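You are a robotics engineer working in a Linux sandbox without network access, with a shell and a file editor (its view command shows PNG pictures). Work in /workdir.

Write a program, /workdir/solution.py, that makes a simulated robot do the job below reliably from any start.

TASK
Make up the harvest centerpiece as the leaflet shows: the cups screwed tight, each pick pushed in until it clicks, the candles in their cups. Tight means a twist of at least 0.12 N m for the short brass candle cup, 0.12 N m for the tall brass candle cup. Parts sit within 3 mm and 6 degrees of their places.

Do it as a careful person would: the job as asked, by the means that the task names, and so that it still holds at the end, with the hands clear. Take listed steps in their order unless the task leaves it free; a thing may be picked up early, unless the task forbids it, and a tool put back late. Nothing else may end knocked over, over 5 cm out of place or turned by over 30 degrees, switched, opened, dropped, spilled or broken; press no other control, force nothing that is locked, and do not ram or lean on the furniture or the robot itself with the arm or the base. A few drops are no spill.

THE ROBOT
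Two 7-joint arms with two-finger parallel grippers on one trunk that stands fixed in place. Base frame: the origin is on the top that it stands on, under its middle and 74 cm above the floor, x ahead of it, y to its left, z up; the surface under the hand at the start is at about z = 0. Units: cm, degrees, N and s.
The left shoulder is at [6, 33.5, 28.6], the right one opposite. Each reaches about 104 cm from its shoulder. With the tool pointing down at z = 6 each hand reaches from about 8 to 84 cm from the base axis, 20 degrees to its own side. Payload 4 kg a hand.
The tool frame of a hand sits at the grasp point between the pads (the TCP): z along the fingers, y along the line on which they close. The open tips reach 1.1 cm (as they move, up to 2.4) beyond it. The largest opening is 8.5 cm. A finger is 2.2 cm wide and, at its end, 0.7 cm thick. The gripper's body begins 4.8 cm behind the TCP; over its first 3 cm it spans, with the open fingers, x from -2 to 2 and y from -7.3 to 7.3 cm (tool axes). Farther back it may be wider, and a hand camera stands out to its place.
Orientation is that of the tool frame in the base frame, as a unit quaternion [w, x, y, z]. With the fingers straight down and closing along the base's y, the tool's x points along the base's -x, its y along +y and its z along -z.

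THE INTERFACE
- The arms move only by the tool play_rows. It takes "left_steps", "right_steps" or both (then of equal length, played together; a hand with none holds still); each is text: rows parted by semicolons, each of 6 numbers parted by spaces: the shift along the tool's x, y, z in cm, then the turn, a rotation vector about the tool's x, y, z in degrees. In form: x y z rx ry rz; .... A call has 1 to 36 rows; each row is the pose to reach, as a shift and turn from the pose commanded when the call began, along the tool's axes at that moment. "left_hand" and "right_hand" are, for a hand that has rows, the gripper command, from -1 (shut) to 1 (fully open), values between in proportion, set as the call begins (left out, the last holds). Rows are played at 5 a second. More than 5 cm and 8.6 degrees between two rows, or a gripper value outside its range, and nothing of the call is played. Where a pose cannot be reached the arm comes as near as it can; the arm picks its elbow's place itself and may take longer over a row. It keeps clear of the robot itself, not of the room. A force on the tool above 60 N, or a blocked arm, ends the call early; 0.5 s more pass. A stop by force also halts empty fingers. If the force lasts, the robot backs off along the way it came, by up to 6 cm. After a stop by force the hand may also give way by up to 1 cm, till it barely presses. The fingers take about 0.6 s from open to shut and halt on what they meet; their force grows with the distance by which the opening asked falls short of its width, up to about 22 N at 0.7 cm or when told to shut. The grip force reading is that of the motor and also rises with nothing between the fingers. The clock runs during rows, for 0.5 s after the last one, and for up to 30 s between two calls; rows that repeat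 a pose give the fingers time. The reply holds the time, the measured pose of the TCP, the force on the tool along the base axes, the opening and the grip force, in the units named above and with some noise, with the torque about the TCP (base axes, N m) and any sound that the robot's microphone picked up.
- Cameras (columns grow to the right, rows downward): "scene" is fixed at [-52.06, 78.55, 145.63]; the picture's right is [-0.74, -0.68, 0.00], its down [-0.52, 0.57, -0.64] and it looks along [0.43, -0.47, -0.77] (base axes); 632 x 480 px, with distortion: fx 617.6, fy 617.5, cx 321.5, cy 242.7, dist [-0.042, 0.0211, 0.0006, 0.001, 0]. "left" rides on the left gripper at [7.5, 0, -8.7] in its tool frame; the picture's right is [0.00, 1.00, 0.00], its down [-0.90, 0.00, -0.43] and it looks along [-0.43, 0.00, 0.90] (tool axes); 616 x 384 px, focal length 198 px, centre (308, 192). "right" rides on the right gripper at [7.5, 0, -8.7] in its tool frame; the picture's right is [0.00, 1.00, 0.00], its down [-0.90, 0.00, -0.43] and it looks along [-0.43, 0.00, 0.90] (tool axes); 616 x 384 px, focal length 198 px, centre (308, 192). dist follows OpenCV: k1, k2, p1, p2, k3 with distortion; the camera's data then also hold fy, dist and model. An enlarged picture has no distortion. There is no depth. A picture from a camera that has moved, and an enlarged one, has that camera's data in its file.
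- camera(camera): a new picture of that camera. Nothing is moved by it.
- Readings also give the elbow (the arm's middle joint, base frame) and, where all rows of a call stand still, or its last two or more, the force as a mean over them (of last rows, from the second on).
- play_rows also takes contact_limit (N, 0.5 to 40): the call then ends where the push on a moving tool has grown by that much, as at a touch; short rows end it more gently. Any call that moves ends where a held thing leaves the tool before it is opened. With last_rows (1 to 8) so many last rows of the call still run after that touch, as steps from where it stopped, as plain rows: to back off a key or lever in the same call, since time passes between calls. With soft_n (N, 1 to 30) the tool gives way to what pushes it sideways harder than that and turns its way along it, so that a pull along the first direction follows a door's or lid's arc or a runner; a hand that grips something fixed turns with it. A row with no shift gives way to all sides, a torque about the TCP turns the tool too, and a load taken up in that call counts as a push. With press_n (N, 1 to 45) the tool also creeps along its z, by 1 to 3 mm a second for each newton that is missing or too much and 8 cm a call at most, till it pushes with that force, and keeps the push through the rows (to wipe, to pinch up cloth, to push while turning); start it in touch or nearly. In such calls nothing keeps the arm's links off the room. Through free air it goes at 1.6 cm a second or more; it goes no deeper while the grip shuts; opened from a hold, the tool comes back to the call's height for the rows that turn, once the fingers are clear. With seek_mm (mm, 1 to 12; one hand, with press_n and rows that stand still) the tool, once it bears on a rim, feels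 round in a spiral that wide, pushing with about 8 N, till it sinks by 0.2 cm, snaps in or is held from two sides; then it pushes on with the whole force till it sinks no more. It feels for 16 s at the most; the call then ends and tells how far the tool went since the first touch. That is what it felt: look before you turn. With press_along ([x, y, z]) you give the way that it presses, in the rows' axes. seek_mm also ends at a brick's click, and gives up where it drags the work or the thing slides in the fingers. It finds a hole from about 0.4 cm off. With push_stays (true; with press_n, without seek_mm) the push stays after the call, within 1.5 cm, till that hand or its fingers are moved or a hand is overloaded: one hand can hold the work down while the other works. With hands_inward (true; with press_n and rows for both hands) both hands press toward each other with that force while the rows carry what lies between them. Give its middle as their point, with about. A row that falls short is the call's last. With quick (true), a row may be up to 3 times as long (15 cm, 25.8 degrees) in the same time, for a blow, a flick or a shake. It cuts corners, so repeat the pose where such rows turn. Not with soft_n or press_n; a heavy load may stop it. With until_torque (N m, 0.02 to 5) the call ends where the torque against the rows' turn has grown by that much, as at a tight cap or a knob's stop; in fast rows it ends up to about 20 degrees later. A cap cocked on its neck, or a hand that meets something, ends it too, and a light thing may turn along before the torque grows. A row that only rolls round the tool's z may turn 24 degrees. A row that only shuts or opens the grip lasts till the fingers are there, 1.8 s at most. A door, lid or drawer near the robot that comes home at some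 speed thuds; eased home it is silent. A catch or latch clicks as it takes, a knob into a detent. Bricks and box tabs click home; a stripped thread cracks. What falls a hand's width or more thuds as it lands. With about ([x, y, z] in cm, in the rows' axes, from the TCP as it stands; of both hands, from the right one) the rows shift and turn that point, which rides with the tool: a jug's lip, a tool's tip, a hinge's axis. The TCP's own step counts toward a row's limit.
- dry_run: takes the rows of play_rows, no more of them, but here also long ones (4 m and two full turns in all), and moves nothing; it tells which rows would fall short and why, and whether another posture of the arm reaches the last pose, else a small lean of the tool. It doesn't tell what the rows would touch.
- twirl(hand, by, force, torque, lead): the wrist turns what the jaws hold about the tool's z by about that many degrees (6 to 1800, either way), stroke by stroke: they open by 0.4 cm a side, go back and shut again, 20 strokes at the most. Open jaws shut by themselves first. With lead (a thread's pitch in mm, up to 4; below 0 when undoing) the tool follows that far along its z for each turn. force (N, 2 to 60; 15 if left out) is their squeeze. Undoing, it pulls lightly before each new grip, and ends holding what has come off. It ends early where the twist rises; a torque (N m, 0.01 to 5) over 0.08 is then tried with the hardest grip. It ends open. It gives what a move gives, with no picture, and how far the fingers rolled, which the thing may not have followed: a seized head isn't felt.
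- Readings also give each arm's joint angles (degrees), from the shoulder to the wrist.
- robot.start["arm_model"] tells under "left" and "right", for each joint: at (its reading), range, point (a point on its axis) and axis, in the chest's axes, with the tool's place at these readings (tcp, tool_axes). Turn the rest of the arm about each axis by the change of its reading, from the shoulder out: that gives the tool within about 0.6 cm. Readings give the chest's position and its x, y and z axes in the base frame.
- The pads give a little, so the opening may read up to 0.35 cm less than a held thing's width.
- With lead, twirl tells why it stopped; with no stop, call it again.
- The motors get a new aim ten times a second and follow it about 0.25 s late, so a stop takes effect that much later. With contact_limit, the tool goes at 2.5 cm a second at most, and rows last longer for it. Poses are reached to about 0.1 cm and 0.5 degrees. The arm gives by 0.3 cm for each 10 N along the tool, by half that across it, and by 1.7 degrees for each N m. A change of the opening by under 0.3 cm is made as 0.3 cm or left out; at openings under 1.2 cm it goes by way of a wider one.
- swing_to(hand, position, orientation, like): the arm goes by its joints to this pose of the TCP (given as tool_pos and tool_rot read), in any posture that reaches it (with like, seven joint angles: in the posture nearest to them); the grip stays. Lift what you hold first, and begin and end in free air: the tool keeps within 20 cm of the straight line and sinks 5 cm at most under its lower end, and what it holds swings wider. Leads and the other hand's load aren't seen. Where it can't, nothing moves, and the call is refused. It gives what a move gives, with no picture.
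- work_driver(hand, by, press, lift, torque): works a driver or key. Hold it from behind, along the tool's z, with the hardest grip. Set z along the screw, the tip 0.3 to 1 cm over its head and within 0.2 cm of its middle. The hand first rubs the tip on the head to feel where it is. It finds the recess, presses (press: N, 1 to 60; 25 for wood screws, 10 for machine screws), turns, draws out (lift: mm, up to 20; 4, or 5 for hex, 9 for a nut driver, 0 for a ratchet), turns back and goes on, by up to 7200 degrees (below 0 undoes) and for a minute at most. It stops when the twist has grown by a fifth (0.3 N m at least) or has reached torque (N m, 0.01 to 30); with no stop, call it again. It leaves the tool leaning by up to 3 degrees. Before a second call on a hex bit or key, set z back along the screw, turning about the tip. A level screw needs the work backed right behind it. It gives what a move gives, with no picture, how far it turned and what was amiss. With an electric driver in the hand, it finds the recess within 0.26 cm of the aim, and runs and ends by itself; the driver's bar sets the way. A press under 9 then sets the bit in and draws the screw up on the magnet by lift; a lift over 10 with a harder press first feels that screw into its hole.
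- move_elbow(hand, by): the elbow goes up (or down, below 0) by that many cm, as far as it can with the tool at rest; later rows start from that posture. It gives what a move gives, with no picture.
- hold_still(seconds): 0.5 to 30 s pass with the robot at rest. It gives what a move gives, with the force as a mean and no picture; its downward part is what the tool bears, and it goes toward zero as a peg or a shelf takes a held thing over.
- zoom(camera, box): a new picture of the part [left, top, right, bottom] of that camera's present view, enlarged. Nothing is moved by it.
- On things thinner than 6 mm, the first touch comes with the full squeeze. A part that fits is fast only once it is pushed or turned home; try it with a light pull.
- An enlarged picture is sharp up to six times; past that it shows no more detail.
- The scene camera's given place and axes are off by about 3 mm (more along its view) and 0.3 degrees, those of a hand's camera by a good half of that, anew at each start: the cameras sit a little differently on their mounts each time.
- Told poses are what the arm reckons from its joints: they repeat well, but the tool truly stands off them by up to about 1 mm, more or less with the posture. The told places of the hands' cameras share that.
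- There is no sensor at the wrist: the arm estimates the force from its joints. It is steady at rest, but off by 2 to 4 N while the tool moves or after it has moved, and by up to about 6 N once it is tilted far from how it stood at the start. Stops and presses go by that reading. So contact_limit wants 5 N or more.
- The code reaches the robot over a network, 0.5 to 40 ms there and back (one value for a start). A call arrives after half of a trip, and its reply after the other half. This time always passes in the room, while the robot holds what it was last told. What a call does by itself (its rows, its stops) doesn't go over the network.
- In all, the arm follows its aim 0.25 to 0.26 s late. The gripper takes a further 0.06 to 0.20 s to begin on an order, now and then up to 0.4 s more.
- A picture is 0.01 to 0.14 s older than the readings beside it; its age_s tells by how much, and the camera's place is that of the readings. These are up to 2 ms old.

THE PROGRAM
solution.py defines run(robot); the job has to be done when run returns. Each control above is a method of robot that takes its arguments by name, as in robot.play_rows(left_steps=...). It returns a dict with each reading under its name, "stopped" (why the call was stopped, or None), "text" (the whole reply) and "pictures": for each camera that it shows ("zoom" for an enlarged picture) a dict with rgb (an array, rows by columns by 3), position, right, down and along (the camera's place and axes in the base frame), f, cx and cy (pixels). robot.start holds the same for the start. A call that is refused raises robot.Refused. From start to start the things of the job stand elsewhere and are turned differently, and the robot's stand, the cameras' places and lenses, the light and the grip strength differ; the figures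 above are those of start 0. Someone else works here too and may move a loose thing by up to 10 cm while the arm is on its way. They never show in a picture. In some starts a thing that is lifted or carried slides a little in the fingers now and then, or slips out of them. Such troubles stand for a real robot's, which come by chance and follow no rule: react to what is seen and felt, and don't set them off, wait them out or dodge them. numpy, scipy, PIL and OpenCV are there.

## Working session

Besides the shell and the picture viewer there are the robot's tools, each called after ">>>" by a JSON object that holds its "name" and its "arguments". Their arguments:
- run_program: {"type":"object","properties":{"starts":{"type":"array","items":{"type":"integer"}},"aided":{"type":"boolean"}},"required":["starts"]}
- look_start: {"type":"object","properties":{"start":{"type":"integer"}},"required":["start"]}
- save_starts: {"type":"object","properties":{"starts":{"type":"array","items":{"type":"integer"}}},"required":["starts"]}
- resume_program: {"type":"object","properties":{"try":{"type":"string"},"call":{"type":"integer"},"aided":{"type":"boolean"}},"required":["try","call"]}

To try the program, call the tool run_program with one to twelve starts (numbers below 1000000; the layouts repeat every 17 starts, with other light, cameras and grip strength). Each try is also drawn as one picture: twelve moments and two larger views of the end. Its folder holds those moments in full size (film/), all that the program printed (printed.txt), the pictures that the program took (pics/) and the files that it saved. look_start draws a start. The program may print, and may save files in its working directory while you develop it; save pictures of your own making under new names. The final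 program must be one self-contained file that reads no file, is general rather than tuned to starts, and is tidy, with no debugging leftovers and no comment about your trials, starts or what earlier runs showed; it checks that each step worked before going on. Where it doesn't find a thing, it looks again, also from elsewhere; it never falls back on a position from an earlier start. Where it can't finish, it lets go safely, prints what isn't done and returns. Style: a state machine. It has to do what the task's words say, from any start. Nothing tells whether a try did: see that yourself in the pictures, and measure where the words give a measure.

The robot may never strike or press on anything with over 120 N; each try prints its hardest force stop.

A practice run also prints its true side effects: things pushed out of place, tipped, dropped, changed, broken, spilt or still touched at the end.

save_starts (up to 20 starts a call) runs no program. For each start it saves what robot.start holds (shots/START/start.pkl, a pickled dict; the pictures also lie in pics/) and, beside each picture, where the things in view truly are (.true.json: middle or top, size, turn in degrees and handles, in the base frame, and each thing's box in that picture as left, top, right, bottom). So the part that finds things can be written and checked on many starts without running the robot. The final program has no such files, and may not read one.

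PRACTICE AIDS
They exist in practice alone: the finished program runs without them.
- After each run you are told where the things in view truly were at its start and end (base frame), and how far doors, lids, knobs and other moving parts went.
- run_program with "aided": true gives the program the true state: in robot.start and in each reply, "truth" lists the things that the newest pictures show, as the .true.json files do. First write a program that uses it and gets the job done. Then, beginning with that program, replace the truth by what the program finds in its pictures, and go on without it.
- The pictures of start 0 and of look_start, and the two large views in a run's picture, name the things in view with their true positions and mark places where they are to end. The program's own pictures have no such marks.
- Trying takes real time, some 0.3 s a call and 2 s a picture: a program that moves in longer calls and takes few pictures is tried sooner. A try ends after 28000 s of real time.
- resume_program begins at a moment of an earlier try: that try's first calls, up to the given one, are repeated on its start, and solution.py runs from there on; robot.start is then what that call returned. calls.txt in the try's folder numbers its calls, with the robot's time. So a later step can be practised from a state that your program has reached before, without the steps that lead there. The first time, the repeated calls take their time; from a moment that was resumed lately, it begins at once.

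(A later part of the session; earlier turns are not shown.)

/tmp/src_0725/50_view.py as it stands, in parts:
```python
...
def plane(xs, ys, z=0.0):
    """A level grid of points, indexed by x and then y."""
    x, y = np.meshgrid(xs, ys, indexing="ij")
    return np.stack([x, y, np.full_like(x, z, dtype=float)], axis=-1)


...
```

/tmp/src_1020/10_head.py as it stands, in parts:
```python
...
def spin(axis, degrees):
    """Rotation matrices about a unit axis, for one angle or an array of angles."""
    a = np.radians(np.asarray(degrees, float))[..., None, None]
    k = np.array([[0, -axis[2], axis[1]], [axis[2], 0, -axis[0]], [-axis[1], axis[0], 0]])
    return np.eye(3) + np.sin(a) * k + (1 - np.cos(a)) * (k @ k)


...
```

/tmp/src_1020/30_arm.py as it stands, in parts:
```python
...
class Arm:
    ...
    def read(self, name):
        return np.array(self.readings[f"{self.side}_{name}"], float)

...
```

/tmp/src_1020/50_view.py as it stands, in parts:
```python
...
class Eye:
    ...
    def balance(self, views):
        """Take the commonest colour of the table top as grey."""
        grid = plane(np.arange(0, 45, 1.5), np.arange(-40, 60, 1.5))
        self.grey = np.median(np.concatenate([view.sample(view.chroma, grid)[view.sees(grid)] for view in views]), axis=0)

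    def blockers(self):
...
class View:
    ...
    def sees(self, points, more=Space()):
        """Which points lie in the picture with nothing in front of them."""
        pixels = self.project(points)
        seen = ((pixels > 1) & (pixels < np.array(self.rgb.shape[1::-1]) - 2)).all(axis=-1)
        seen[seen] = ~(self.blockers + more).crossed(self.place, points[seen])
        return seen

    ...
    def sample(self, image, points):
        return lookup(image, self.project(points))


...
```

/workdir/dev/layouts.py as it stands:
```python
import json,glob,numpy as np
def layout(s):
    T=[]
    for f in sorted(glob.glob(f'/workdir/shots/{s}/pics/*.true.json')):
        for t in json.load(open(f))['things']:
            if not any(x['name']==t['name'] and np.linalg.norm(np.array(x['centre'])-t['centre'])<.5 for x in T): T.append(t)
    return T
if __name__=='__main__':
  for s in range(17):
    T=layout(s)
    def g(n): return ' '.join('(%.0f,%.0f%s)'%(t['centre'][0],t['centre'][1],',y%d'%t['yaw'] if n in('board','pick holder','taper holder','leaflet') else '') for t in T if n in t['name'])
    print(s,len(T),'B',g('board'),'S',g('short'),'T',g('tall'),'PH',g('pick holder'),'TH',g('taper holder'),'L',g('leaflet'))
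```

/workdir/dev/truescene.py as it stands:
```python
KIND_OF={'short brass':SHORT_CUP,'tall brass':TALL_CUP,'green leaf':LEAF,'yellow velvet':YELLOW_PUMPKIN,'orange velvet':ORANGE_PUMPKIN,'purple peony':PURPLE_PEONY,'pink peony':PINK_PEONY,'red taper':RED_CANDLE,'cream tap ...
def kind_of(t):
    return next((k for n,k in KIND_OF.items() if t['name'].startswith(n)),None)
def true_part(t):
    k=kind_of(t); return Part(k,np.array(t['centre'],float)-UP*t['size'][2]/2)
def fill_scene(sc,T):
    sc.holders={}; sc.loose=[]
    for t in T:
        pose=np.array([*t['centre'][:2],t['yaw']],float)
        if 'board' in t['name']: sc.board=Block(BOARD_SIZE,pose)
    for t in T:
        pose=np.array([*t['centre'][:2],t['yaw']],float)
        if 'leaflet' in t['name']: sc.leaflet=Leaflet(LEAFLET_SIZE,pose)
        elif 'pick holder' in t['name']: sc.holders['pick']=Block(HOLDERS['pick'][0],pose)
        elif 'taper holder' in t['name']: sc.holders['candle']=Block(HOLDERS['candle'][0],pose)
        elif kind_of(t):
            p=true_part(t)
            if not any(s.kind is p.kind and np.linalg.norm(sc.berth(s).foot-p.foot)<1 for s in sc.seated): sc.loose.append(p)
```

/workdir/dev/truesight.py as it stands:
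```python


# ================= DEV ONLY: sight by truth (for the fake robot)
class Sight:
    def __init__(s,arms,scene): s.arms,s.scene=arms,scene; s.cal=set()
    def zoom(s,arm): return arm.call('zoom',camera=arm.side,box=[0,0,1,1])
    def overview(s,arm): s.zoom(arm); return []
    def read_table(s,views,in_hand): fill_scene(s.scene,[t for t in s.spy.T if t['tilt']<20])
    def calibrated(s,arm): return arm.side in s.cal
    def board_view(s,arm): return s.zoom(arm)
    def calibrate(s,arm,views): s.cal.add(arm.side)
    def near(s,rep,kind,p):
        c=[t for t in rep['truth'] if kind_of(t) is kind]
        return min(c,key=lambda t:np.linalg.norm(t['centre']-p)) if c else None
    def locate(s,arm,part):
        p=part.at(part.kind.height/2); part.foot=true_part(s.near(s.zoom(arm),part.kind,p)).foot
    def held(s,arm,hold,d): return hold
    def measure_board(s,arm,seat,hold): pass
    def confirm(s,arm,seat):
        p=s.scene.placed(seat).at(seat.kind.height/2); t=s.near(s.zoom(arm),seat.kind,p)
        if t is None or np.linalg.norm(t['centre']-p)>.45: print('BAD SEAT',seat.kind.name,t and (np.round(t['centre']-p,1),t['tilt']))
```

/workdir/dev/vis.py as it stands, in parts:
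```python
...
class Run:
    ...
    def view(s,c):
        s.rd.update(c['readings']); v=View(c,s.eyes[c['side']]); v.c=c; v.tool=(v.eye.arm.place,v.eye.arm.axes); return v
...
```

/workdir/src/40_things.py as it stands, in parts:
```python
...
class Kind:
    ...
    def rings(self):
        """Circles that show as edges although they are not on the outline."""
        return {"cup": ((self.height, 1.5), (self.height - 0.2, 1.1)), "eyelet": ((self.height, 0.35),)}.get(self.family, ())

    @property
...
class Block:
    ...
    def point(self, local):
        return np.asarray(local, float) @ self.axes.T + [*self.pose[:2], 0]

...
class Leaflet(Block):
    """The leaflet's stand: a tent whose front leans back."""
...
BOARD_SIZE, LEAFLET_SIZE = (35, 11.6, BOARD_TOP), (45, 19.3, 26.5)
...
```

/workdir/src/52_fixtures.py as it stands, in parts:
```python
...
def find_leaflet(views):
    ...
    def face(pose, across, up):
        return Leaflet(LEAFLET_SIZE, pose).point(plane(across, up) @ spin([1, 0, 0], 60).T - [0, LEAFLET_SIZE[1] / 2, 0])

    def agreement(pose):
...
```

```bash
cd /workdir; cat src/80_job.py
```

```text
# ---------------------------------------------------------------- the state machine

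class State(Enum):
    SURVEY = auto()
    CHOOSE = auto()
    APPROACH = auto()
    GRASP = auto()
    LIFT = auto()
    CARRY = auto()
    AIM = auto()
    ENTER = auto()
    SCREW = auto()
    UNSCREW = auto()
    CLICK = auto()
    PUSH = auto()
    STAND = auto()
    CHECK = auto()
    RECOVER = auto()
    LET_GO = auto()
    FINISH = auto()


# Places, headings and leans from which the hand cameras together see the whole table.
LOOKOUTS = {"left": (((24, 50, 35), 170, 0), ((36, 26, 38), -170, -30), ((26, 20, 35), -120, 0)),
            "right": (((24, 2, 35), 150, 0), ((38, -7, 38), -170, -30), ((28, -23, 35), -150, 0))}
TWIST = 0.22            # N m, safely over the 0.12 that counts as tight
TAPS, CATCH = 25, 0.22  # how often to tap for a hole, and how near to it a tap has to come
TRIES_PER_SEAT, TRIES_PER_HOLD, TRIES_IN_ALL = 9, 5, 30


class Job:
    """Each state is a method that does one step, checks it and names the next state."""

    def __init__(self, robot):
        self.arms = Arm.pair(robot)
        self.scene = Scene()
        self.planner = Planner(self.arms, self.scene)
        self.sight = Sight(self.arms, self.scene)
        self.plan, self.hold, self.put = Plan(), None, None
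        self.troubles, self.fumbles, self.failed = Counter(), 0, None
        self.surveyed = self.doubtful = False

    def run(self):
        state = State.SURVEY
        while state is not None:
            try:
                state = getattr(self, state.name.lower())()
            except Trouble as trouble:
                self.note(trouble)
                self.failed, state = state, State.RECOVER

    # ------------------------------------------------------------ shared by the states

    @property
    def arm(self):
        return self.plan.arm

    @property
    def berth(self):
        return self.plan.rest or self.scene.berth(self.plan.seat)

    @property
    def held(self):
        return self.hold.part(self.arm.place, self.arm.axes)

    def note(self, trouble):
        print(trouble)
        self.troubles[self.plan.seat] += 1
        self.fumbles += 1

    def space(self, arm):
        return self.scene.space() + body(arm.other.chain, arm.other.joints)

    def park(self, arm):
        goal = np.append(PARKED[:6], np.clip(arm.joints[6], -120, 120))
        if np.abs(goal - arm.joints).max() > 3:
            arm.swing(goal, self.space(arm))

    def reach(self, stance):
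        """Bring the hand to the top of a stance's way down."""
        if np.isinf(stance.cost):
            raise Trouble(f"no arm has room to go on with the {self.plan.seat.kind.name}")
        self.park(self.arm.other)
        self.arm.reach(stance.top, stance.axes, self.space(self.arm))

    def take_hold(self, hold):
        self.hold, self.arm.clicked = hold, False
        self.arm.load = [tuple(ball) for ball in Part(hold.kind, hold.foot, hold.axis).balls()] if hold else ()

    def gripping(self, kind):
        return 0.6 * kind.width < self.arm.opening < kind.width + 0.6

    def check_grip(self):
        if not self.gripping(self.hold.kind):
            raise Trouble(f"the {self.hold.kind.name} has left the fingers")

    def measure_hold(self):
        self.check_grip()
        self.take_hold(self.sight.held(self.arm, self.hold, self.doubtful or self.fumbles > 0))

    def press(self, force, **options):
        return self.arm.move(rest=6, press_n=force, press_along=list(self.arm.axes.T @ -UP), **options)

    def entered(self):
        berth = self.berth
        return self.held.foot[2] < (berth.mouth + berth.foot[2] + berth.play) / 2

    def tap(self, aim):
        """Lower the held part toward a place of the hand, and press lightly if it stops on the way."""
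        arm, berth, axes = self.arm, self.berth, self.put.axes
        arm.go(aim + (berth.mouth + 0.6 - berth.foot[2]) * UP, axes, within=0.06, step=0.6, contact_limit=10)
        arm.move(aim + (berth.play - 0.15) * UP, axes, step=0.3, contact_limit=7)
        if not self.entered():
            self.press(9)
        self.check_grip()

    def release(self):
        """Open the fingers, note where the part stays and draw the hand up."""
        arm, plan = self.arm, self.plan
        arm.fingers(self.hold.kind.width + LET_GO_BY)
        if plan.rest:
            self.scene.loose.append(Part(self.hold.kind, plan.rest.foot))
        else:
            self.scene.seated.append(plan.seat)
        self.take_hold(None)
        arm.go(arm.place + self.put.rise * UP, within=0.5, step=1)

    def fastening(self):
        if self.plan.rest:
            return State.STAND
        return {"cup": State.SCREW, "pick": State.CLICK, "candle": State.STAND}[self.hold.kind.family]

    def open_seats(self):
        """The seats of the earliest leaflet picture that is not yet done."""
        cups = [seat.u for seat in self.scene.seated if seat.kind.family == "cup"]
        empty = [seat for seat in SEATS if seat not in self.scene.seated and self.troubles[seat] < TRIES_PER_SEAT
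                 and (seat.kind.family != "candle" or seat.u in cups)]
        return [seat for seat in empty if seat.stage == empty[0].stage]

    def lookouts(self, arm):
        """Postures for a survey; after repeated troubles they are shifted and turned, each time differently."""
        again = max(self.troubles[self.plan.seat] - 1, 0)
        shift, turn = spin(UP, 137 * again) @ [6, 0, 0], 35 * (-1) ** again
        for place, heading, lean in LOOKOUTS[arm.side]:
            shares = np.array([1, 0.5, 0]) * (again > 0)
            q, room = arm.chain.inverse(place + np.outer(shares, shift), attitude(heading + shares * turn, lean))
            yield from q[(room > 3) & (arm.gaps(q, self.space(arm)) > 0.5)][:1]

    def calibrate(self, arm):
        """Roll the camera round over the board to learn how it sits on the hand."""
        self.park(arm.other)
        spots = self.scene.board.point([(u, v, 21) for u in (0, -4, 4, 8) for v in (0, 4)])
        postures = [arm.chain.inverse(spot, attitude(0))[0][0] for spot in spots]
        rolls = [np.array([np.append(q[:6], roll) for roll in (-100, 0, 100)]) for q in postures]
        rolls = max(rolls, key=lambda q: min(arm.gaps(q, self.space(arm)).min(), 3, (143 - q[0, 3]) / 2))
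        views = []
        for posture in sorted(rolls, key=lambda q: -q[6] * arm.joints[6]):
            arm.swing(posture, self.space(arm))
            views.append(self.sight.board_view(arm))
        self.sight.calibrate(arm, views)

    # ------------------------------------------------------------ the states

    def survey(self):
        """Look over the whole table with both hand cameras."""
        views = []
        for arm in self.arms if self.scene.board is None else ():
            arm.go(np.append(arm.place[:2], max(arm.place[2], 34)), within=2, step=4)
        for arm in self.arms:
            self.park(arm.other)
            for posture in self.lookouts(arm):
                arm.swing(posture, self.space(arm))
                if not arm.load and arm.opening < 8:
                    arm.fingers(8.5)
                views += self.sight.overview(arm)
        self.sight.read_table(views, [self.hold.kind] if self.hold else [])
        for arm in self.arms[::-1]:
            if not self.sight.calibrated(arm):
                self.calibrate(arm)
        self.surveyed = True
        return State.CARRY if self.hold else State.CHOOSE

    def choose(self):
        seats = self.open_seats()
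        if not seats:
            self.plan = Plan()
            return State.FINISH if self.surveyed else State.SURVEY
        self.plan, self.surveyed = self.planner.choose(seats), False
        if np.isinf(self.plan.cost):
            raise Trouble(f"no {self.plan.seat.kind.name} is seen within reach")
        return State.APPROACH

    def approach(self):
        """Hover over the part and measure where it is now."""
        part, take = self.plan.part, self.plan.take
        self.arm.fingers(part.kind.width + OPEN_BY)
        self.reach(take)
        before = Part(part.kind, part.foot, part.axis)
        self.sight.locate(self.arm, part)
        if np.abs(part.balls() - before.balls()).max() > 1.0:
            self.note(f"the {part.kind.name} is not quite where it seemed to be")
            return State.CHOOSE
        carried_along(take, before, part)
        return State.GRASP

    def grasp(self):
        arm, part, take = self.arm, self.plan.part, self.plan.take
        arm.go(take.top, take.axes, within=0.15)
        touched = arm.move(take.place, take.axes, step=0.5, contact_limit=12)["stopped"]
        if np.linalg.norm(arm.place - take.place) > 0.6:
            raise Trouble(f"the fingers do not get down to the {part.kind.name}")
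        arm.go(arm.place + 0.3 * UP if touched else take.place, take.axes, within=0.1)
        arm.fingers(0)
        if not self.gripping(part.kind):
            self.scene.refuted.append(part)
            raise Trouble(f"the fingers did not close on the {part.kind.name}")
        self.scene.take(part)
        self.take_hold(Hold.of(part, arm.place, arm.axes).centred())
        half_in = self.berth.holds(part)
        self.put, self.fumbles, self.doubtful = take, 0, half_in or not part.upright
        return self.fastening() if half_in and self.berth.play else State.LIFT

    def lift(self):
        self.arm.go(self.arm.place + self.put.rise * UP, within=0.5, step=1)
        self.measure_hold()
        return State.CARRY

    def carry(self):
        """Take the part to its berth, or to a rest if it won't go there as it is held."""
        self.put = self.planner.placing(self.arm, self.hold, self.berth)
        if np.isinf(self.put.cost) or self.fumbles == TRIES_PER_HOLD - 2:
            self.note(f"the {self.hold.kind.name} needs a new grip")
            rests = self.planner.rests(self.hold.kind, self.arm.place)
            self.plan.rest, self.put = self.planner.resting(self.arm, self.hold, rests)
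        self.reach(self.put)
        return State.AIM

    def aim(self):
        """Measure the held part and its seat, and line them up."""
        arm, put = self.arm, self.put
        self.measure_hold()
        if not self.plan.rest:
            self.sight.measure_board(arm, self.plan.seat, self.hold)
        place, axes = self.hold.standing(self.berth.foot, arm.axes)
        if np.linalg.norm(place - put.place) > 2:
            raise Trouble(f"the {self.hold.kind.name} has turned in the fingers")
        put.place, put.axes = place, axes
        return State.ENTER

    def enter(self):
        """Lower the part through the mouth; where it stops on the rim, tap round for the hole."""
        arm, berth, put, kind = self.arm, self.berth, self.put, self.hold.kind
        aims = put.place + plane(*[np.linspace(-1.2, 1.2, 49)] * 2).reshape(-1, 3)
        # The fingers centre a part along the line on which they close, so it is likelier to be off across it.
        chance = (1 + (((aims - put.place) @ put.axes / [0.25, 0.2, 0.25]) ** 2).sum(axis=1)) ** -1.5
        for _ in range(TAPS):
            self.tap(aims[np.argmax(chance)])
            if self.entered():
                break
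            chance *= 1 - 0.95 * np.exp(-(np.linalg.norm((aims - arm.place)[:, :2], axis=1) / CATCH) ** 4)
            arm.move(arm.place + 0.7 * UP)
        else:
            raise Trouble(f"the {kind.name} does not go in")
        off_axis = np.linalg.norm((arm.place - berth.foot)[:2]) > 0.2 or angle_between(arm.axes[:, 2], -UP) > 2
        if berth.threaded and off_axis:
            # The hand turns about its own axis, so the cup is left on its stud and taken anew.
            self.plan.rest = Berth(berth.foot + berth.play * UP, berth.mouth)
        return self.fastening()

    def screw(self):
        """Turn the cup down its stud till the twist rises, then try the twist once more."""
        arm, kind, rolled = self.arm, self.hold.kind, 0.0
        self.press(5)
        while rolled < 1.7 * THREAD_ANGLE:
            reply = arm.call("twirl", hand=arm.side, by=1300, force=20, torque=TWIST, lead=PITCH)
            turn = abs(reply["fingers rolled"])
            rolled += turn
            if arm.opening < 1:
                raise Trouble(f"the {kind.name} has come off its stud")
            if turn < 45:
                if rolled < 0.85 * THREAD_ANGLE or "twist" not in (reply["stopped"] or ""):
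                    break
                self.release()
                return State.CHECK
        raise Trouble(f"the {kind.name} is not tight after {rolled:.0f} degrees")

    def unscrew(self):
        """Turn a cup that would not come tight off its stud again."""
        arm, kind = self.arm, self.hold.kind
        for _ in range(3):
            arm.call("twirl", hand=arm.side, by=-1300, force=30, lead=-PITCH)
            if self.gripping(kind):
                return State.LIFT
        raise Trouble(f"the {kind.name} does not come off its stud")

    def click(self):
        """Push the pick in, harder and harder, till it is heard to click or slides in the fingers."""
        arm = self.arm
        for force in (10, 14, 18, 21):
            if not arm.clicked and self.held.foot[2] > self.berth.foot[2] - 0.6:
                self.press(force)
        clicked = arm.clicked
        self.press(8)
        self.release()
        return State.CHECK if clicked else State.PUSH

    def push(self):
        """Press a stiff pick home from above with shut fingers."""
        plan = self.planner.pushing(self.plan.seat)
        self.plan, stance = plan, plan.take
        self.reach(stance)
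        self.arm.fingers(0)
        self.arm.move(stance.place, stance.axes, step=0.3, contact_limit=7)
        for force in (20, 28, 36, 45):
            if not self.arm.clicked and self.arm.place[2] > stance.place[2] - 1.2:
                self.press(force)
        self.arm.go(stance.top, stance.axes, within=0.5, step=1)
        self.arm.fingers(6)
        return State.CHECK

    def stand(self):
        self.press(6)
        if not -0.9 < self.held.foot[2] - self.berth.foot[2] < 0.55:
            raise Trouble(f"the {self.hold.kind.name} does not come to stand")
        self.release()
        return State.CHECK

    def check(self):
        """Look at the part that was just let go."""
        if self.plan.rest:
            self.sight.locate(self.arm, self.scene.loose[-1])
        else:
            self.sight.confirm(self.arm, self.plan.seat)
        return State.CHOOSE

    def recover(self):
        """Get clear after a trouble.  What is still in the fingers stays there."""
        arm, seat = self.arm, self.plan.seat
        worn_out = sum(self.troubles.values()) > TRIES_IN_ALL or self.troubles[None] > 3
        if self.failed is State.SCREW and arm.opening > 1 and not worn_out:
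            return State.UNSCREW
        if self.hold and not self.gripping(self.hold.kind):
            self.take_hold(None)
        if self.failed in (State.PUSH, State.CHECK) and seat in self.scene.seated and not self.plan.rest:
            self.scene.seated.remove(seat)
        if arm and arm.place[2] < 25:
            with suppress(Trouble):
                if self.failed is State.GRASP:
                    arm.fingers(seat.kind.width + OPEN_BY)
                arm.move(arm.place + 5 * UP, step=1)
        if self.hold and (worn_out or self.fumbles >= TRIES_PER_HOLD):
            return State.LET_GO
        if worn_out:
            return State.FINISH
        return State.CARRY if self.hold and self.failed in (State.ENTER, State.STAND) else State.SURVEY

    def let_go(self):
        """Lower a part that can't be placed onto a free spot of the table, and leave it there."""
        arm, hold = self.arm, self.hold
        with suppress(Trouble):
            self.reach(self.planner.resting(arm, hold, self.planner.table_spots(arm.place))[1])
        self.take_hold(None)
        for _ in range(4):
            if arm.move(arm.place - 20 * UP, step=0.6, contact_limit=8)["stopped"]:
                break
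        arm.fingers(hold.kind.width + OPEN_BY)
        raise Trouble(f"the {hold.kind.name} was put down on the table")

    def finish(self):
        for arm in self.arms:
            with suppress(Trouble):
                self.park(arm)
        missing = [seat.kind.name for seat in SEATS if seat not in self.scene.seated]
        print("not done: " + ", ".join(missing) if missing else "the centerpiece is done")


def run(robot):
    Job(robot).run()
```

```bash
cd /workdir; cat dev/build.sh; sed -n 1,200p dev/fake.py; awk 'length>120{print FILENAME": "FNR}' src/*.py
```

```text
#!/bin/bash
# build.sh true|dev|final
cd /workdir
case $1 in
true) cat src/[1-4]*.py dev/truescene.py dev/truesight.py src/[6-9]*.py dev/spy.py > solution.py;;
dev) cat src/*.py dev/truescene.py dev/spy.py $2 > solution.py;;
final) cat src/*.py > solution.py;;
esac
python3 -c "import ast;ast.parse(open('solution.py').read())" && wc -l solution.py
"""Kinematic stand-in robot for logic tests: python3 dev/fake.py 0 1 2"""
import sys,pickle,time,glob,os,copy
sys.path.insert(0,'/workdir/dev')
files=sorted(glob.glob('/workdir/src/[1-4]*.py'))+['/workdir/dev/truescene.py','/workdir/dev/truesight.py']+sorted(glob.glob('/workdir/src/[6-9]*.py'))+['/workdir/dev/spy.py']
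for f in files: exec(compile(open(f).read(),f,'exec'))
from layouts import layout
def full_layout(n):
    T=layout(n); ph=[t for t in T if 'pick holder' in t['name']][0]
    for name,loc in (('purple peony pick',(3.4,-6.8)),('pink peony pick',(-3.4,-6.8))):
        if not any(t['name']==name for t in T):
            c=np.array(ph['centre'])+spin(UP,ph['yaw'])@[*loc,2.6]; T.append(dict(name=name,centre=c.tolist(),size=[4.3,4.3,7.2],yaw=0,tilt=0))
    if sum('short' in t['name'] for t in T)<2: T.append(dict(name='short brass candle cup',centre=[3,-14,2.1],size=[3,3,4.2],yaw=0,tilt=0))
    return T
class Fake:
    class Refused(Exception): pass
    def __init__(s,n):
        s.start=pickle.load(open(f'/workdir/shots/{n}/start.pkl','rb')); s.T=full_layout(n); s.start['truth']=s.T
        s.ch={k:Chain(s.start['arm_model'][k],np.array(s.start['chest position'])) for k in('left','right')}
        s.q={k:np.array(s.start[k+'_joint angles']) for k in s.ch}; s.w={k:8.52 for k in s.ch}; s.held={}; s.t=0; s.tw=0
        s.pose={k:[a[0] for a in s.ch[k].forward(s.q[k])[:2]] for k in s.ch}
    def rep(s,text='',**kw):
        r=dict(stopped=None,text=text,time_s=round(s.t,1),pictures={'zoom':dict(rgb=np.zeros((2,2,3),np.uint8))})
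        for k in s.ch:
            p,R=s.pose[k]
            if k in s.held: t,rel=s.held[k]; t['centre']=(p+R@rel).round(2).tolist()
            r.update({k+'_tool_pos':p,k+'_tool_rot':np.roll(Rotation.from_matrix(R).as_quat(),1),k+'_joint angles':s.q[k],k+'_width':s.w[k],k+'_contact_force':[0,0,0]})
        r['truth']=copy.deepcopy(s.T); r.update(kw); return r
    def camera(s,**k): return s.rep()
    zoom=camera
    def swing_to(s,hand,position,orientation,like):
        s.t+=.7+np.abs(np.array(like)-s.q[hand]).max()/20; s.q[hand]=np.array(like); s.pose[hand]=[a[0] for a in s.ch[hand].forward(s.q[hand])[:2]]; return s.rep()
    def twirl(s,hand,**k):
        s.tw+=1; s.w[hand]=4.2
        if hand in s.held: s.pose[hand][0]=s.pose[hand][0]-.3*UP; s.rep(); del s.held[hand]; s.t+=100; return s.rep(stopped='twist',**{'fingers rolled':1075})
        return s.rep(stopped='twist',**{'fingers rolled':5})
    def play_rows(s,**k):
        h='left' if 'left_steps' in k else 'right'; rows=np.array([r.split() for r in k[h+'_steps'].split(';')],float); s.t+=.5+len(rows)/5
        d=np.diff(np.vstack([np.zeros(6),rows]),axis=0)
        if np.linalg.norm(d[:,:3],axis=1).max()>5 or np.linalg.norm(d[:,3:],axis=1).max()>8.6 or len(rows)>36: raise s.Refused('rows')
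        p,R=s.pose[h]
        if h+'_hand' in k:
            w=(k[h+'_hand']+1)*4.26
            if w<.1:
                c=[t for t in s.T if kind_of(t) and np.linalg.norm(np.array(t['centre'][:2])-p[:2])<1]
                c.sort(key=lambda t:-t['centre'][2])
                if c: s.held[h]=(c[0],R.T@(c[0]['centre']-p)); w=kind_of(c[0]).width
            else: s.held.pop(h,None)
            s.w[h]=w
        p2,R2=p+R@rows[-1,:3],R@Rotation.from_rotvec(rows[-1,3:],degrees=True).as_matrix()
        if np.abs(rows).max()>0:
            q,room=s.ch[h].inverse(p2,R2)
            if room[0]>-5 or abs(s.q[h][2])>1:
                s.pose[h]=[p2,R2]
                if abs(s.q[h][2])<1: s.q[h]=q[0]
        text=''
        if 'press_n' in k and h in s.held and kind_of(s.held[h][0]).family=='pick' and k['press_n']==10: s.pose[h][0]=s.pose[h][0]-.55*UP; text='heard: snap'
        return s.rep(text)
if __name__=='__main__':
    for n in map(int,sys.argv[1:]):
        os.makedirs(f'/tmp/fake{n}',exist_ok=True); os.chdir(f'/tmp/fake{n}')
        rb=Fake(n); print('start',n,end=' '); run(rb); print('  sim time %.0f'%rb.t,flush=True)
src/40_things.py: 39
src/50_view.py: 74
src/52_fixtures.py: 15
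```

```bash
cd /workdir; cat dev/spy.py dev/meddle.py; cat /tmp/plans.py
```

```text
# ================= DEV ONLY: logging wrapper
import pickle,time,sys
class Spy:
    def __init__(s,robot):
        s.robot=robot; s.start=robot.start; s.Refused=robot.Refused; s.n=0; s.f=open('log.txt','w'); s.job=None
        s.last={}; s.T=[]; s.tag=''
        s.merge(robot.start.get('truth',[]))
    def merge(s,truth):
        for name in {t['name'] for t in truth}:
            new=[t for t in truth if t['name']==name]; old=[t for t in s.T if t['name']==name]
            n=2 if any(k in name for k in('short','cream','green')) else 1
            old.sort(key=lambda o:-min(np.linalg.norm(np.array(o['centre'])-t['centre']) for t in new))
            keep=[o for o in old[:n-len(new)] if len(old)==n or min(np.linalg.norm(np.array(o['centre'])-t['centre']) for t in new)>1]
            s.T=[t for t in s.T if t['name']!=name]+new+keep
    def log(s,*a): print(*a,file=s.f,flush=True)
    def __getattr__(s,name):
        fn=getattr(s.robot,name)
        def call(**kw):
            st=[]; fr=sys._getframe(1)
            while fr:
                if type(fr.f_locals.get('self')).__name__ in('Job','Sight') and fr.f_code.co_name!='run': st.append(fr.f_code.co_name)
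                fr=fr.f_back
            st='.'.join(st[::-1]); side=kw.get('hand') or kw.get('camera') or ('left' if 'left_steps' in kw else 'right')
            try: rep=fn(**kw)
            except s.Refused as e: s.log('REFUSED',st,name,side,e); raise
            s.n+=1; s.last.update({k:v for k,v in rep.items() if k.startswith(('left_','right_'))})
            if 'truth' in rep: s.truth=rep['truth']; s.merge(rep['truth'])
            o={k:v for k,v in kw.items() if k in('contact_limit','press_n','seek_mm','by','left_hand','right_hand')}
            g=lambda k:np.round(s.last.get(f'{side}_{k}',0),2).tolist()
            if name in('zoom','camera'):
                c=dict(next(iter(rep['pictures'].values()))); c['png']=cv2.imencode('.png',c.pop('rgb')[...,::-1])[1].tobytes()
                j=s.job; h=j and j.hold; pl=j and j.plan
                c.update(truth=rep.get('truth'),all=list(s.T),side=side,state=st,box=kw.get('box'),readings=dict(s.start,pictures=None,**{k:v for k,v in s.last.items()}),
                         hold=h and (h.kind.name,h.foot,h.axis),seat=pl and pl.seat and SEATS.index(pl.seat),kind=pl and pl.part and pl.part.kind.name,
                         seated=j and [SEATS.index(x) for x in j.scene.seated])
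                pickle.dump(c,open('p%04d.pkl'%s.n,'wb')); s.log(s.n,rep.get('time_s'),st,name,side,s.held(side)); return rep
            extra=' | '.join(l for l in rep['text'].split('\n') if l.startswith(('heard','stopped','fingers','strokes','the ')))
            s.log(s.n,rep.get('time_s'),st,name,side,o or '','p',g('tool_pos'),'w',g('width'),'F',g('contact_force'),'q',np.round(g('joint angles')).astype(int).tolist(),extra[:200],s.held(side))
            return rep
        return call
    def held(s,side):
        j=s.job
        if not(j and j.hold and j.arm.side==side and s.T): return ''
        p=np.array(s.last[side+'_tool_pos']); R=Rotation.from_quat(np.roll(s.last[side+'_tool_rot'],-1)).as_matrix()
        c=[t for t in getattr(s,'truth',[]) if kind_of(t) is j.hold.kind]
        if not c: return 'HELD?'
        t=min(c,key=lambda t:np.linalg.norm(t['centre']-p)); mine=j.hold.part(p,R)
        return 'HELD d=%s tilt %s/%.0f'%(np.round(R.T@(t['centre']-mine.at(j.hold.kind.height/2)),2).tolist(),t['tilt'],angle_between(mine.axis,UP))
def nearest_truth(spy,kind,p):
    c=[t for t in spy.truth or [] if kind_of(t) is kind]
    return min(c,key=lambda t:np.linalg.norm(t['centre']-p)) if c else None
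def spy_on_sight(spy,job):
    S=job.sight; r2=lambda v:np.round(v,2).tolist(); scores=[]
    if 'match' in globals():
        plain=match
        def logged(*a):
            m=plain(*a); scores.append(r2(m)); return m
        globals()['match']=logged
    def err(part,axes=np.eye(3)):
        p=part.at(part.kind.height/2); t=nearest_truth(spy,part.kind,p)
        return (r2(axes.T@(p-t['centre'])),t['tilt'],round(angle_between(part.axis,UP),1)) if t else (r2(p),r2(part.axis))
    def board():
        b=job.scene.board; t=[t for t in spy.T if 'board' in t['name']]
        return r2(b.pose-[*t[0]['centre'][:2],t[0]['yaw']]) if t else r2(b.pose)
    def wrap(name,after):
        fn=getattr(S,name)
        def call(*a):
            scores.clear(); t0=time.process_time(); before=board() if name=='measure_board' else ''
            try: out=fn(*a)
            except Trouble as e: spy.log('VIS',name,'FAILED',e,scores[-3:]); raise
            spy.log('VIS',name,*after(out,*a),before,scores[-2:],'t=%.1f'%(time.process_time()-t0)); return out
        setattr(S,name,call)
    flat=lambda arm:np.column_stack([np.cross(arm.axes[:,1],UP),arm.axes[:,1],UP])
    wrap('locate',lambda out,arm,part:(part.kind.name,err(part,flat(arm))))
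    wrap('held',lambda out,arm,hold,d:(hold.kind.name,err(out.part(arm.place,arm.axes),flat(arm)),'was',err(hold.part(arm.place,arm.axes),flat(arm)),'dfoot',r2(out.foot-hold.foot)))
    wrap('measure_board',lambda out,arm,seat,hold:(SEATS.index(seat),board(),'was'))
    wrap('calibrate',lambda out,arm,views:(arm.side,board()))
    wrap('confirm',lambda out,arm,seat:(seat.kind.name,err(job.scene.placed(seat))))
    wrap('read_table',lambda out,*a:(board(),len(job.scene.seated),[(p.kind.name,r2(p.at(p.kind.height/2)),*([] if p.upright else [r2(p.axis)])) for p in job.scene.loose]))
    note=job.note
    def noted(t): spy.log('TROUBLE',t); note(t)
    job.note=noted
def run(robot):
    spy=Spy(robot); spy.truth=None; job=Job(spy); spy.job=job; job.sight.spy=spy; spy_on_sight(spy,job)
    if 'meddle' in globals(): meddle(spy,job)
    t0=time.process_time()
    try: job.run()
    finally: print('calls',spy.n,'cpu %.0f'%(time.process_time()-t0),'troubles',sum(job.troubles.values()))

# DEV: deliberate troubles.  PLANS: start -> list of (what, kind name, nth time, argument)
import os,re
def meddle(spy,job):
    m=re.search(r'start(\d+)',os.getcwd()); key=int(m.group(1)) if m else None
    todo=[list(p) for p in PLANS.get(key,[])]; spy.log('MEDDLE plan',key,os.getcwd(),todo)
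    def due(what):
        k=job.plan.seat.kind.name if job.plan.seat else ''
        for p in todo:
            if p[0]==what and p[1] in k and p[2]>0:
                p[2]-=1
                if p[2]==0: spy.log('MEDDLE',p); return p[3]
    def drop():
        arm=job.arm; arm.move(opening=job.hold.kind.width+1.2,rest=5); arm.move(opening=0,rest=6); raise Trouble('MEDDLE: the thing left the tool')
    def before(name,fn):
        plain=getattr(job,name)
        def state(): return fn() or plain()
        setattr(job,name,state)
    def carry():
        if due('droplift') is not None: drop()
        share=due('dropcarry')
        if share is not None:
            arm=job.arm; put=job.planner.placing(arm,job.hold,job.berth); job.park(arm.other)
            q=arm.chain.inverse(put.top+6*UP,put.axes)[0][0]; arm.go(arm.place+arm.headroom(arm.place,arm.axes,job.space(arm))*UP,within=1)
            arm.swing(arm.joints+share*(q-arm.joints),job.space(arm)); drop()
    before('carry',carry)
    def aim():
        if due('dropaim') is not None: drop()
        d=due('board')
        if d is not None: job.scene.board.pose=job.scene.board.pose+d
    before('aim',aim)
    def enter():
        d=due('offset')
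        if d is not None:
            across=unit(np.cross(job.put.axes[:,1],UP)); d=d[0]*across+d[1]*np.cross(UP,across); job.put.place=job.put.place+d
            job.hold.foot=job.hold.foot-job.put.axes.T@d
        if due('letgo') is not None: job.fumbles=9; raise Trouble('MEDDLE: will not go in')
        if due('regrip') is not None: job.fumbles=2; raise Trouble('MEDDLE: will not go in')
    before('enter',enter)
    def grasp():
        d=due('graspoff')
        if d is not None: job.plan.take.place=job.plan.take.place+job.plan.take.axes@[d,0,0]
        d=due('graspblind')
        if d is not None:
            v=job.plan.take.axes@[d,0,0]; job.plan.take.place=job.plan.take.place+v; job.plan.part.foot=job.plan.part.foot+v
    before('grasp',grasp)
    def click():
        if due('noclick') is not None: job.press(4); job.release(); return State.PUSH
        if due('halfin') is not None: job.press(4); job.release(); return State.CHECK
    before('click',click)
    def screw():
        by=due('unscrew')
        if by is not None:
            job.press(5); job.arm.call('twirl',hand=job.arm.side,by=by,force=20,torque=TWIST,lead=PITCH); raise Trouble('MEDDLE: not tight')
    before('screw',screw)
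BOARDS=[[22.5, -1.6], [23.7, 19.1], [21.3, 20.1], [15.6, 9.3], [23.0, 19.6], [18.6, 23.2], [20.1, 19.1], [22.6, 22.2], [23.9, 14.9], [23.2, 18.3], [16.5, -0.7], [22.0, 23.4], [24.0, 21.6], [21.6, 22.2], [24.2, 20.6], [22.8, 18.6], [24.4, 19.8]]
PLANS={36:[('graspoff','short',1,0.4),('graspblind','tall',1,0.45)],48:[('graspblind','short',1,-0.45),('graspoff','tall',1,-0.4)]}
```

```bash
cd /workdir; cp -r src /tmp/src_1400; python3 - <<'E'
import re
def sub(f,a,b):
    s=open(f).read(); assert s.count(a)==1,(f,a); open(f,'w').write(s.replace(a,b))
sub('src/40_things.py','''        return {"cup": ((self.height, 1.5), (self.height - 0.2, 1.1)), "eyelet": ((self.height, 0.35),)}.get(self.family, ())
''','''        rings = {"cup": ((self.height, 1.5), (self.height - 0.2, 1.1)), "eyelet": ((self.height, 0.35),)}
        return rings.get(self.family, ())
''')
sub('src/50_view.py','''        self.grey = np.median(np.concatenate([view.sample(view.chroma, grid)[view.sees(grid)] for view in views]), axis=0)
''','''        samples = [view.sample(view.chroma, grid)[view.sees(grid)] for view in views]
        self.grey = np.median(np.concatenate(samples), axis=0)
''')
sub('src/52_fixtures.py','''        return Leaflet(LEAFLET_SIZE, pose).point(plane(across, up) @ spin([1, 0, 0], 60).T - [0, LEAFLET_SIZE[1] / 2, 0])
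''','''        local = plane(across, up) @ spin([1, 0, 0], 60).T - [0, LEAFLET_SIZE[1] / 2, 0]
        return Leaflet(LEAFLET_SIZE, pose).point(local)
''')
E
awk 'length>120{print FILENAME": "FNR}' src/*.py
export OMP_NUM_THREADS=1
(timeout 500 python3 dev/fake.py 0 2 4 6 8 10 > /tmp/fa.txt 2>&1 &) ; timeout 500 python3 dev/fake.py 1 3 9 15 16 > /tmp/fb.txt 2>&1; sleep 20; cat /tmp/fa.txt /tmp/fb.txt
```

```text
start 0 the centerpiece is done
calls 317 cpu 14 troubles 0
  sim time 882
start 2 the centerpiece is done
calls 348 cpu 17 troubles 0
  sim time 923
start 4 the centerpiece is done
calls 372 cpu 22 troubles 0
  sim time 974
start 6 the centerpiece is done
calls 364 cpu 21 troubles 0
  sim time 945
start 8 the centerpiece is done
calls 330 cpu 16 troubles 0
  sim time 895
start 10 the centerpiece is done
calls 363 cpu 16 troubles 0
  sim time 945
start 1 the centerpiece is done
calls 386 cpu 21 troubles 0
  sim time 984
start 3 the centerpiece is done
calls 349 cpu 20 troubles 0
  sim time 945
start 9 the centerpiece is done
calls 347 cpu 18 troubles 0
  sim time 922
start 15 the centerpiece is done
calls 356 cpu 14 troubles 0
  sim time 929
start 16 the centerpiece is done
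calls 345 cpu 19 troubles 0
  sim time 947
```

```bash
cd /workdir; dev/build.sh final; cp solution.py /tmp/final_021.py
```

```text
1801 solution.py
```

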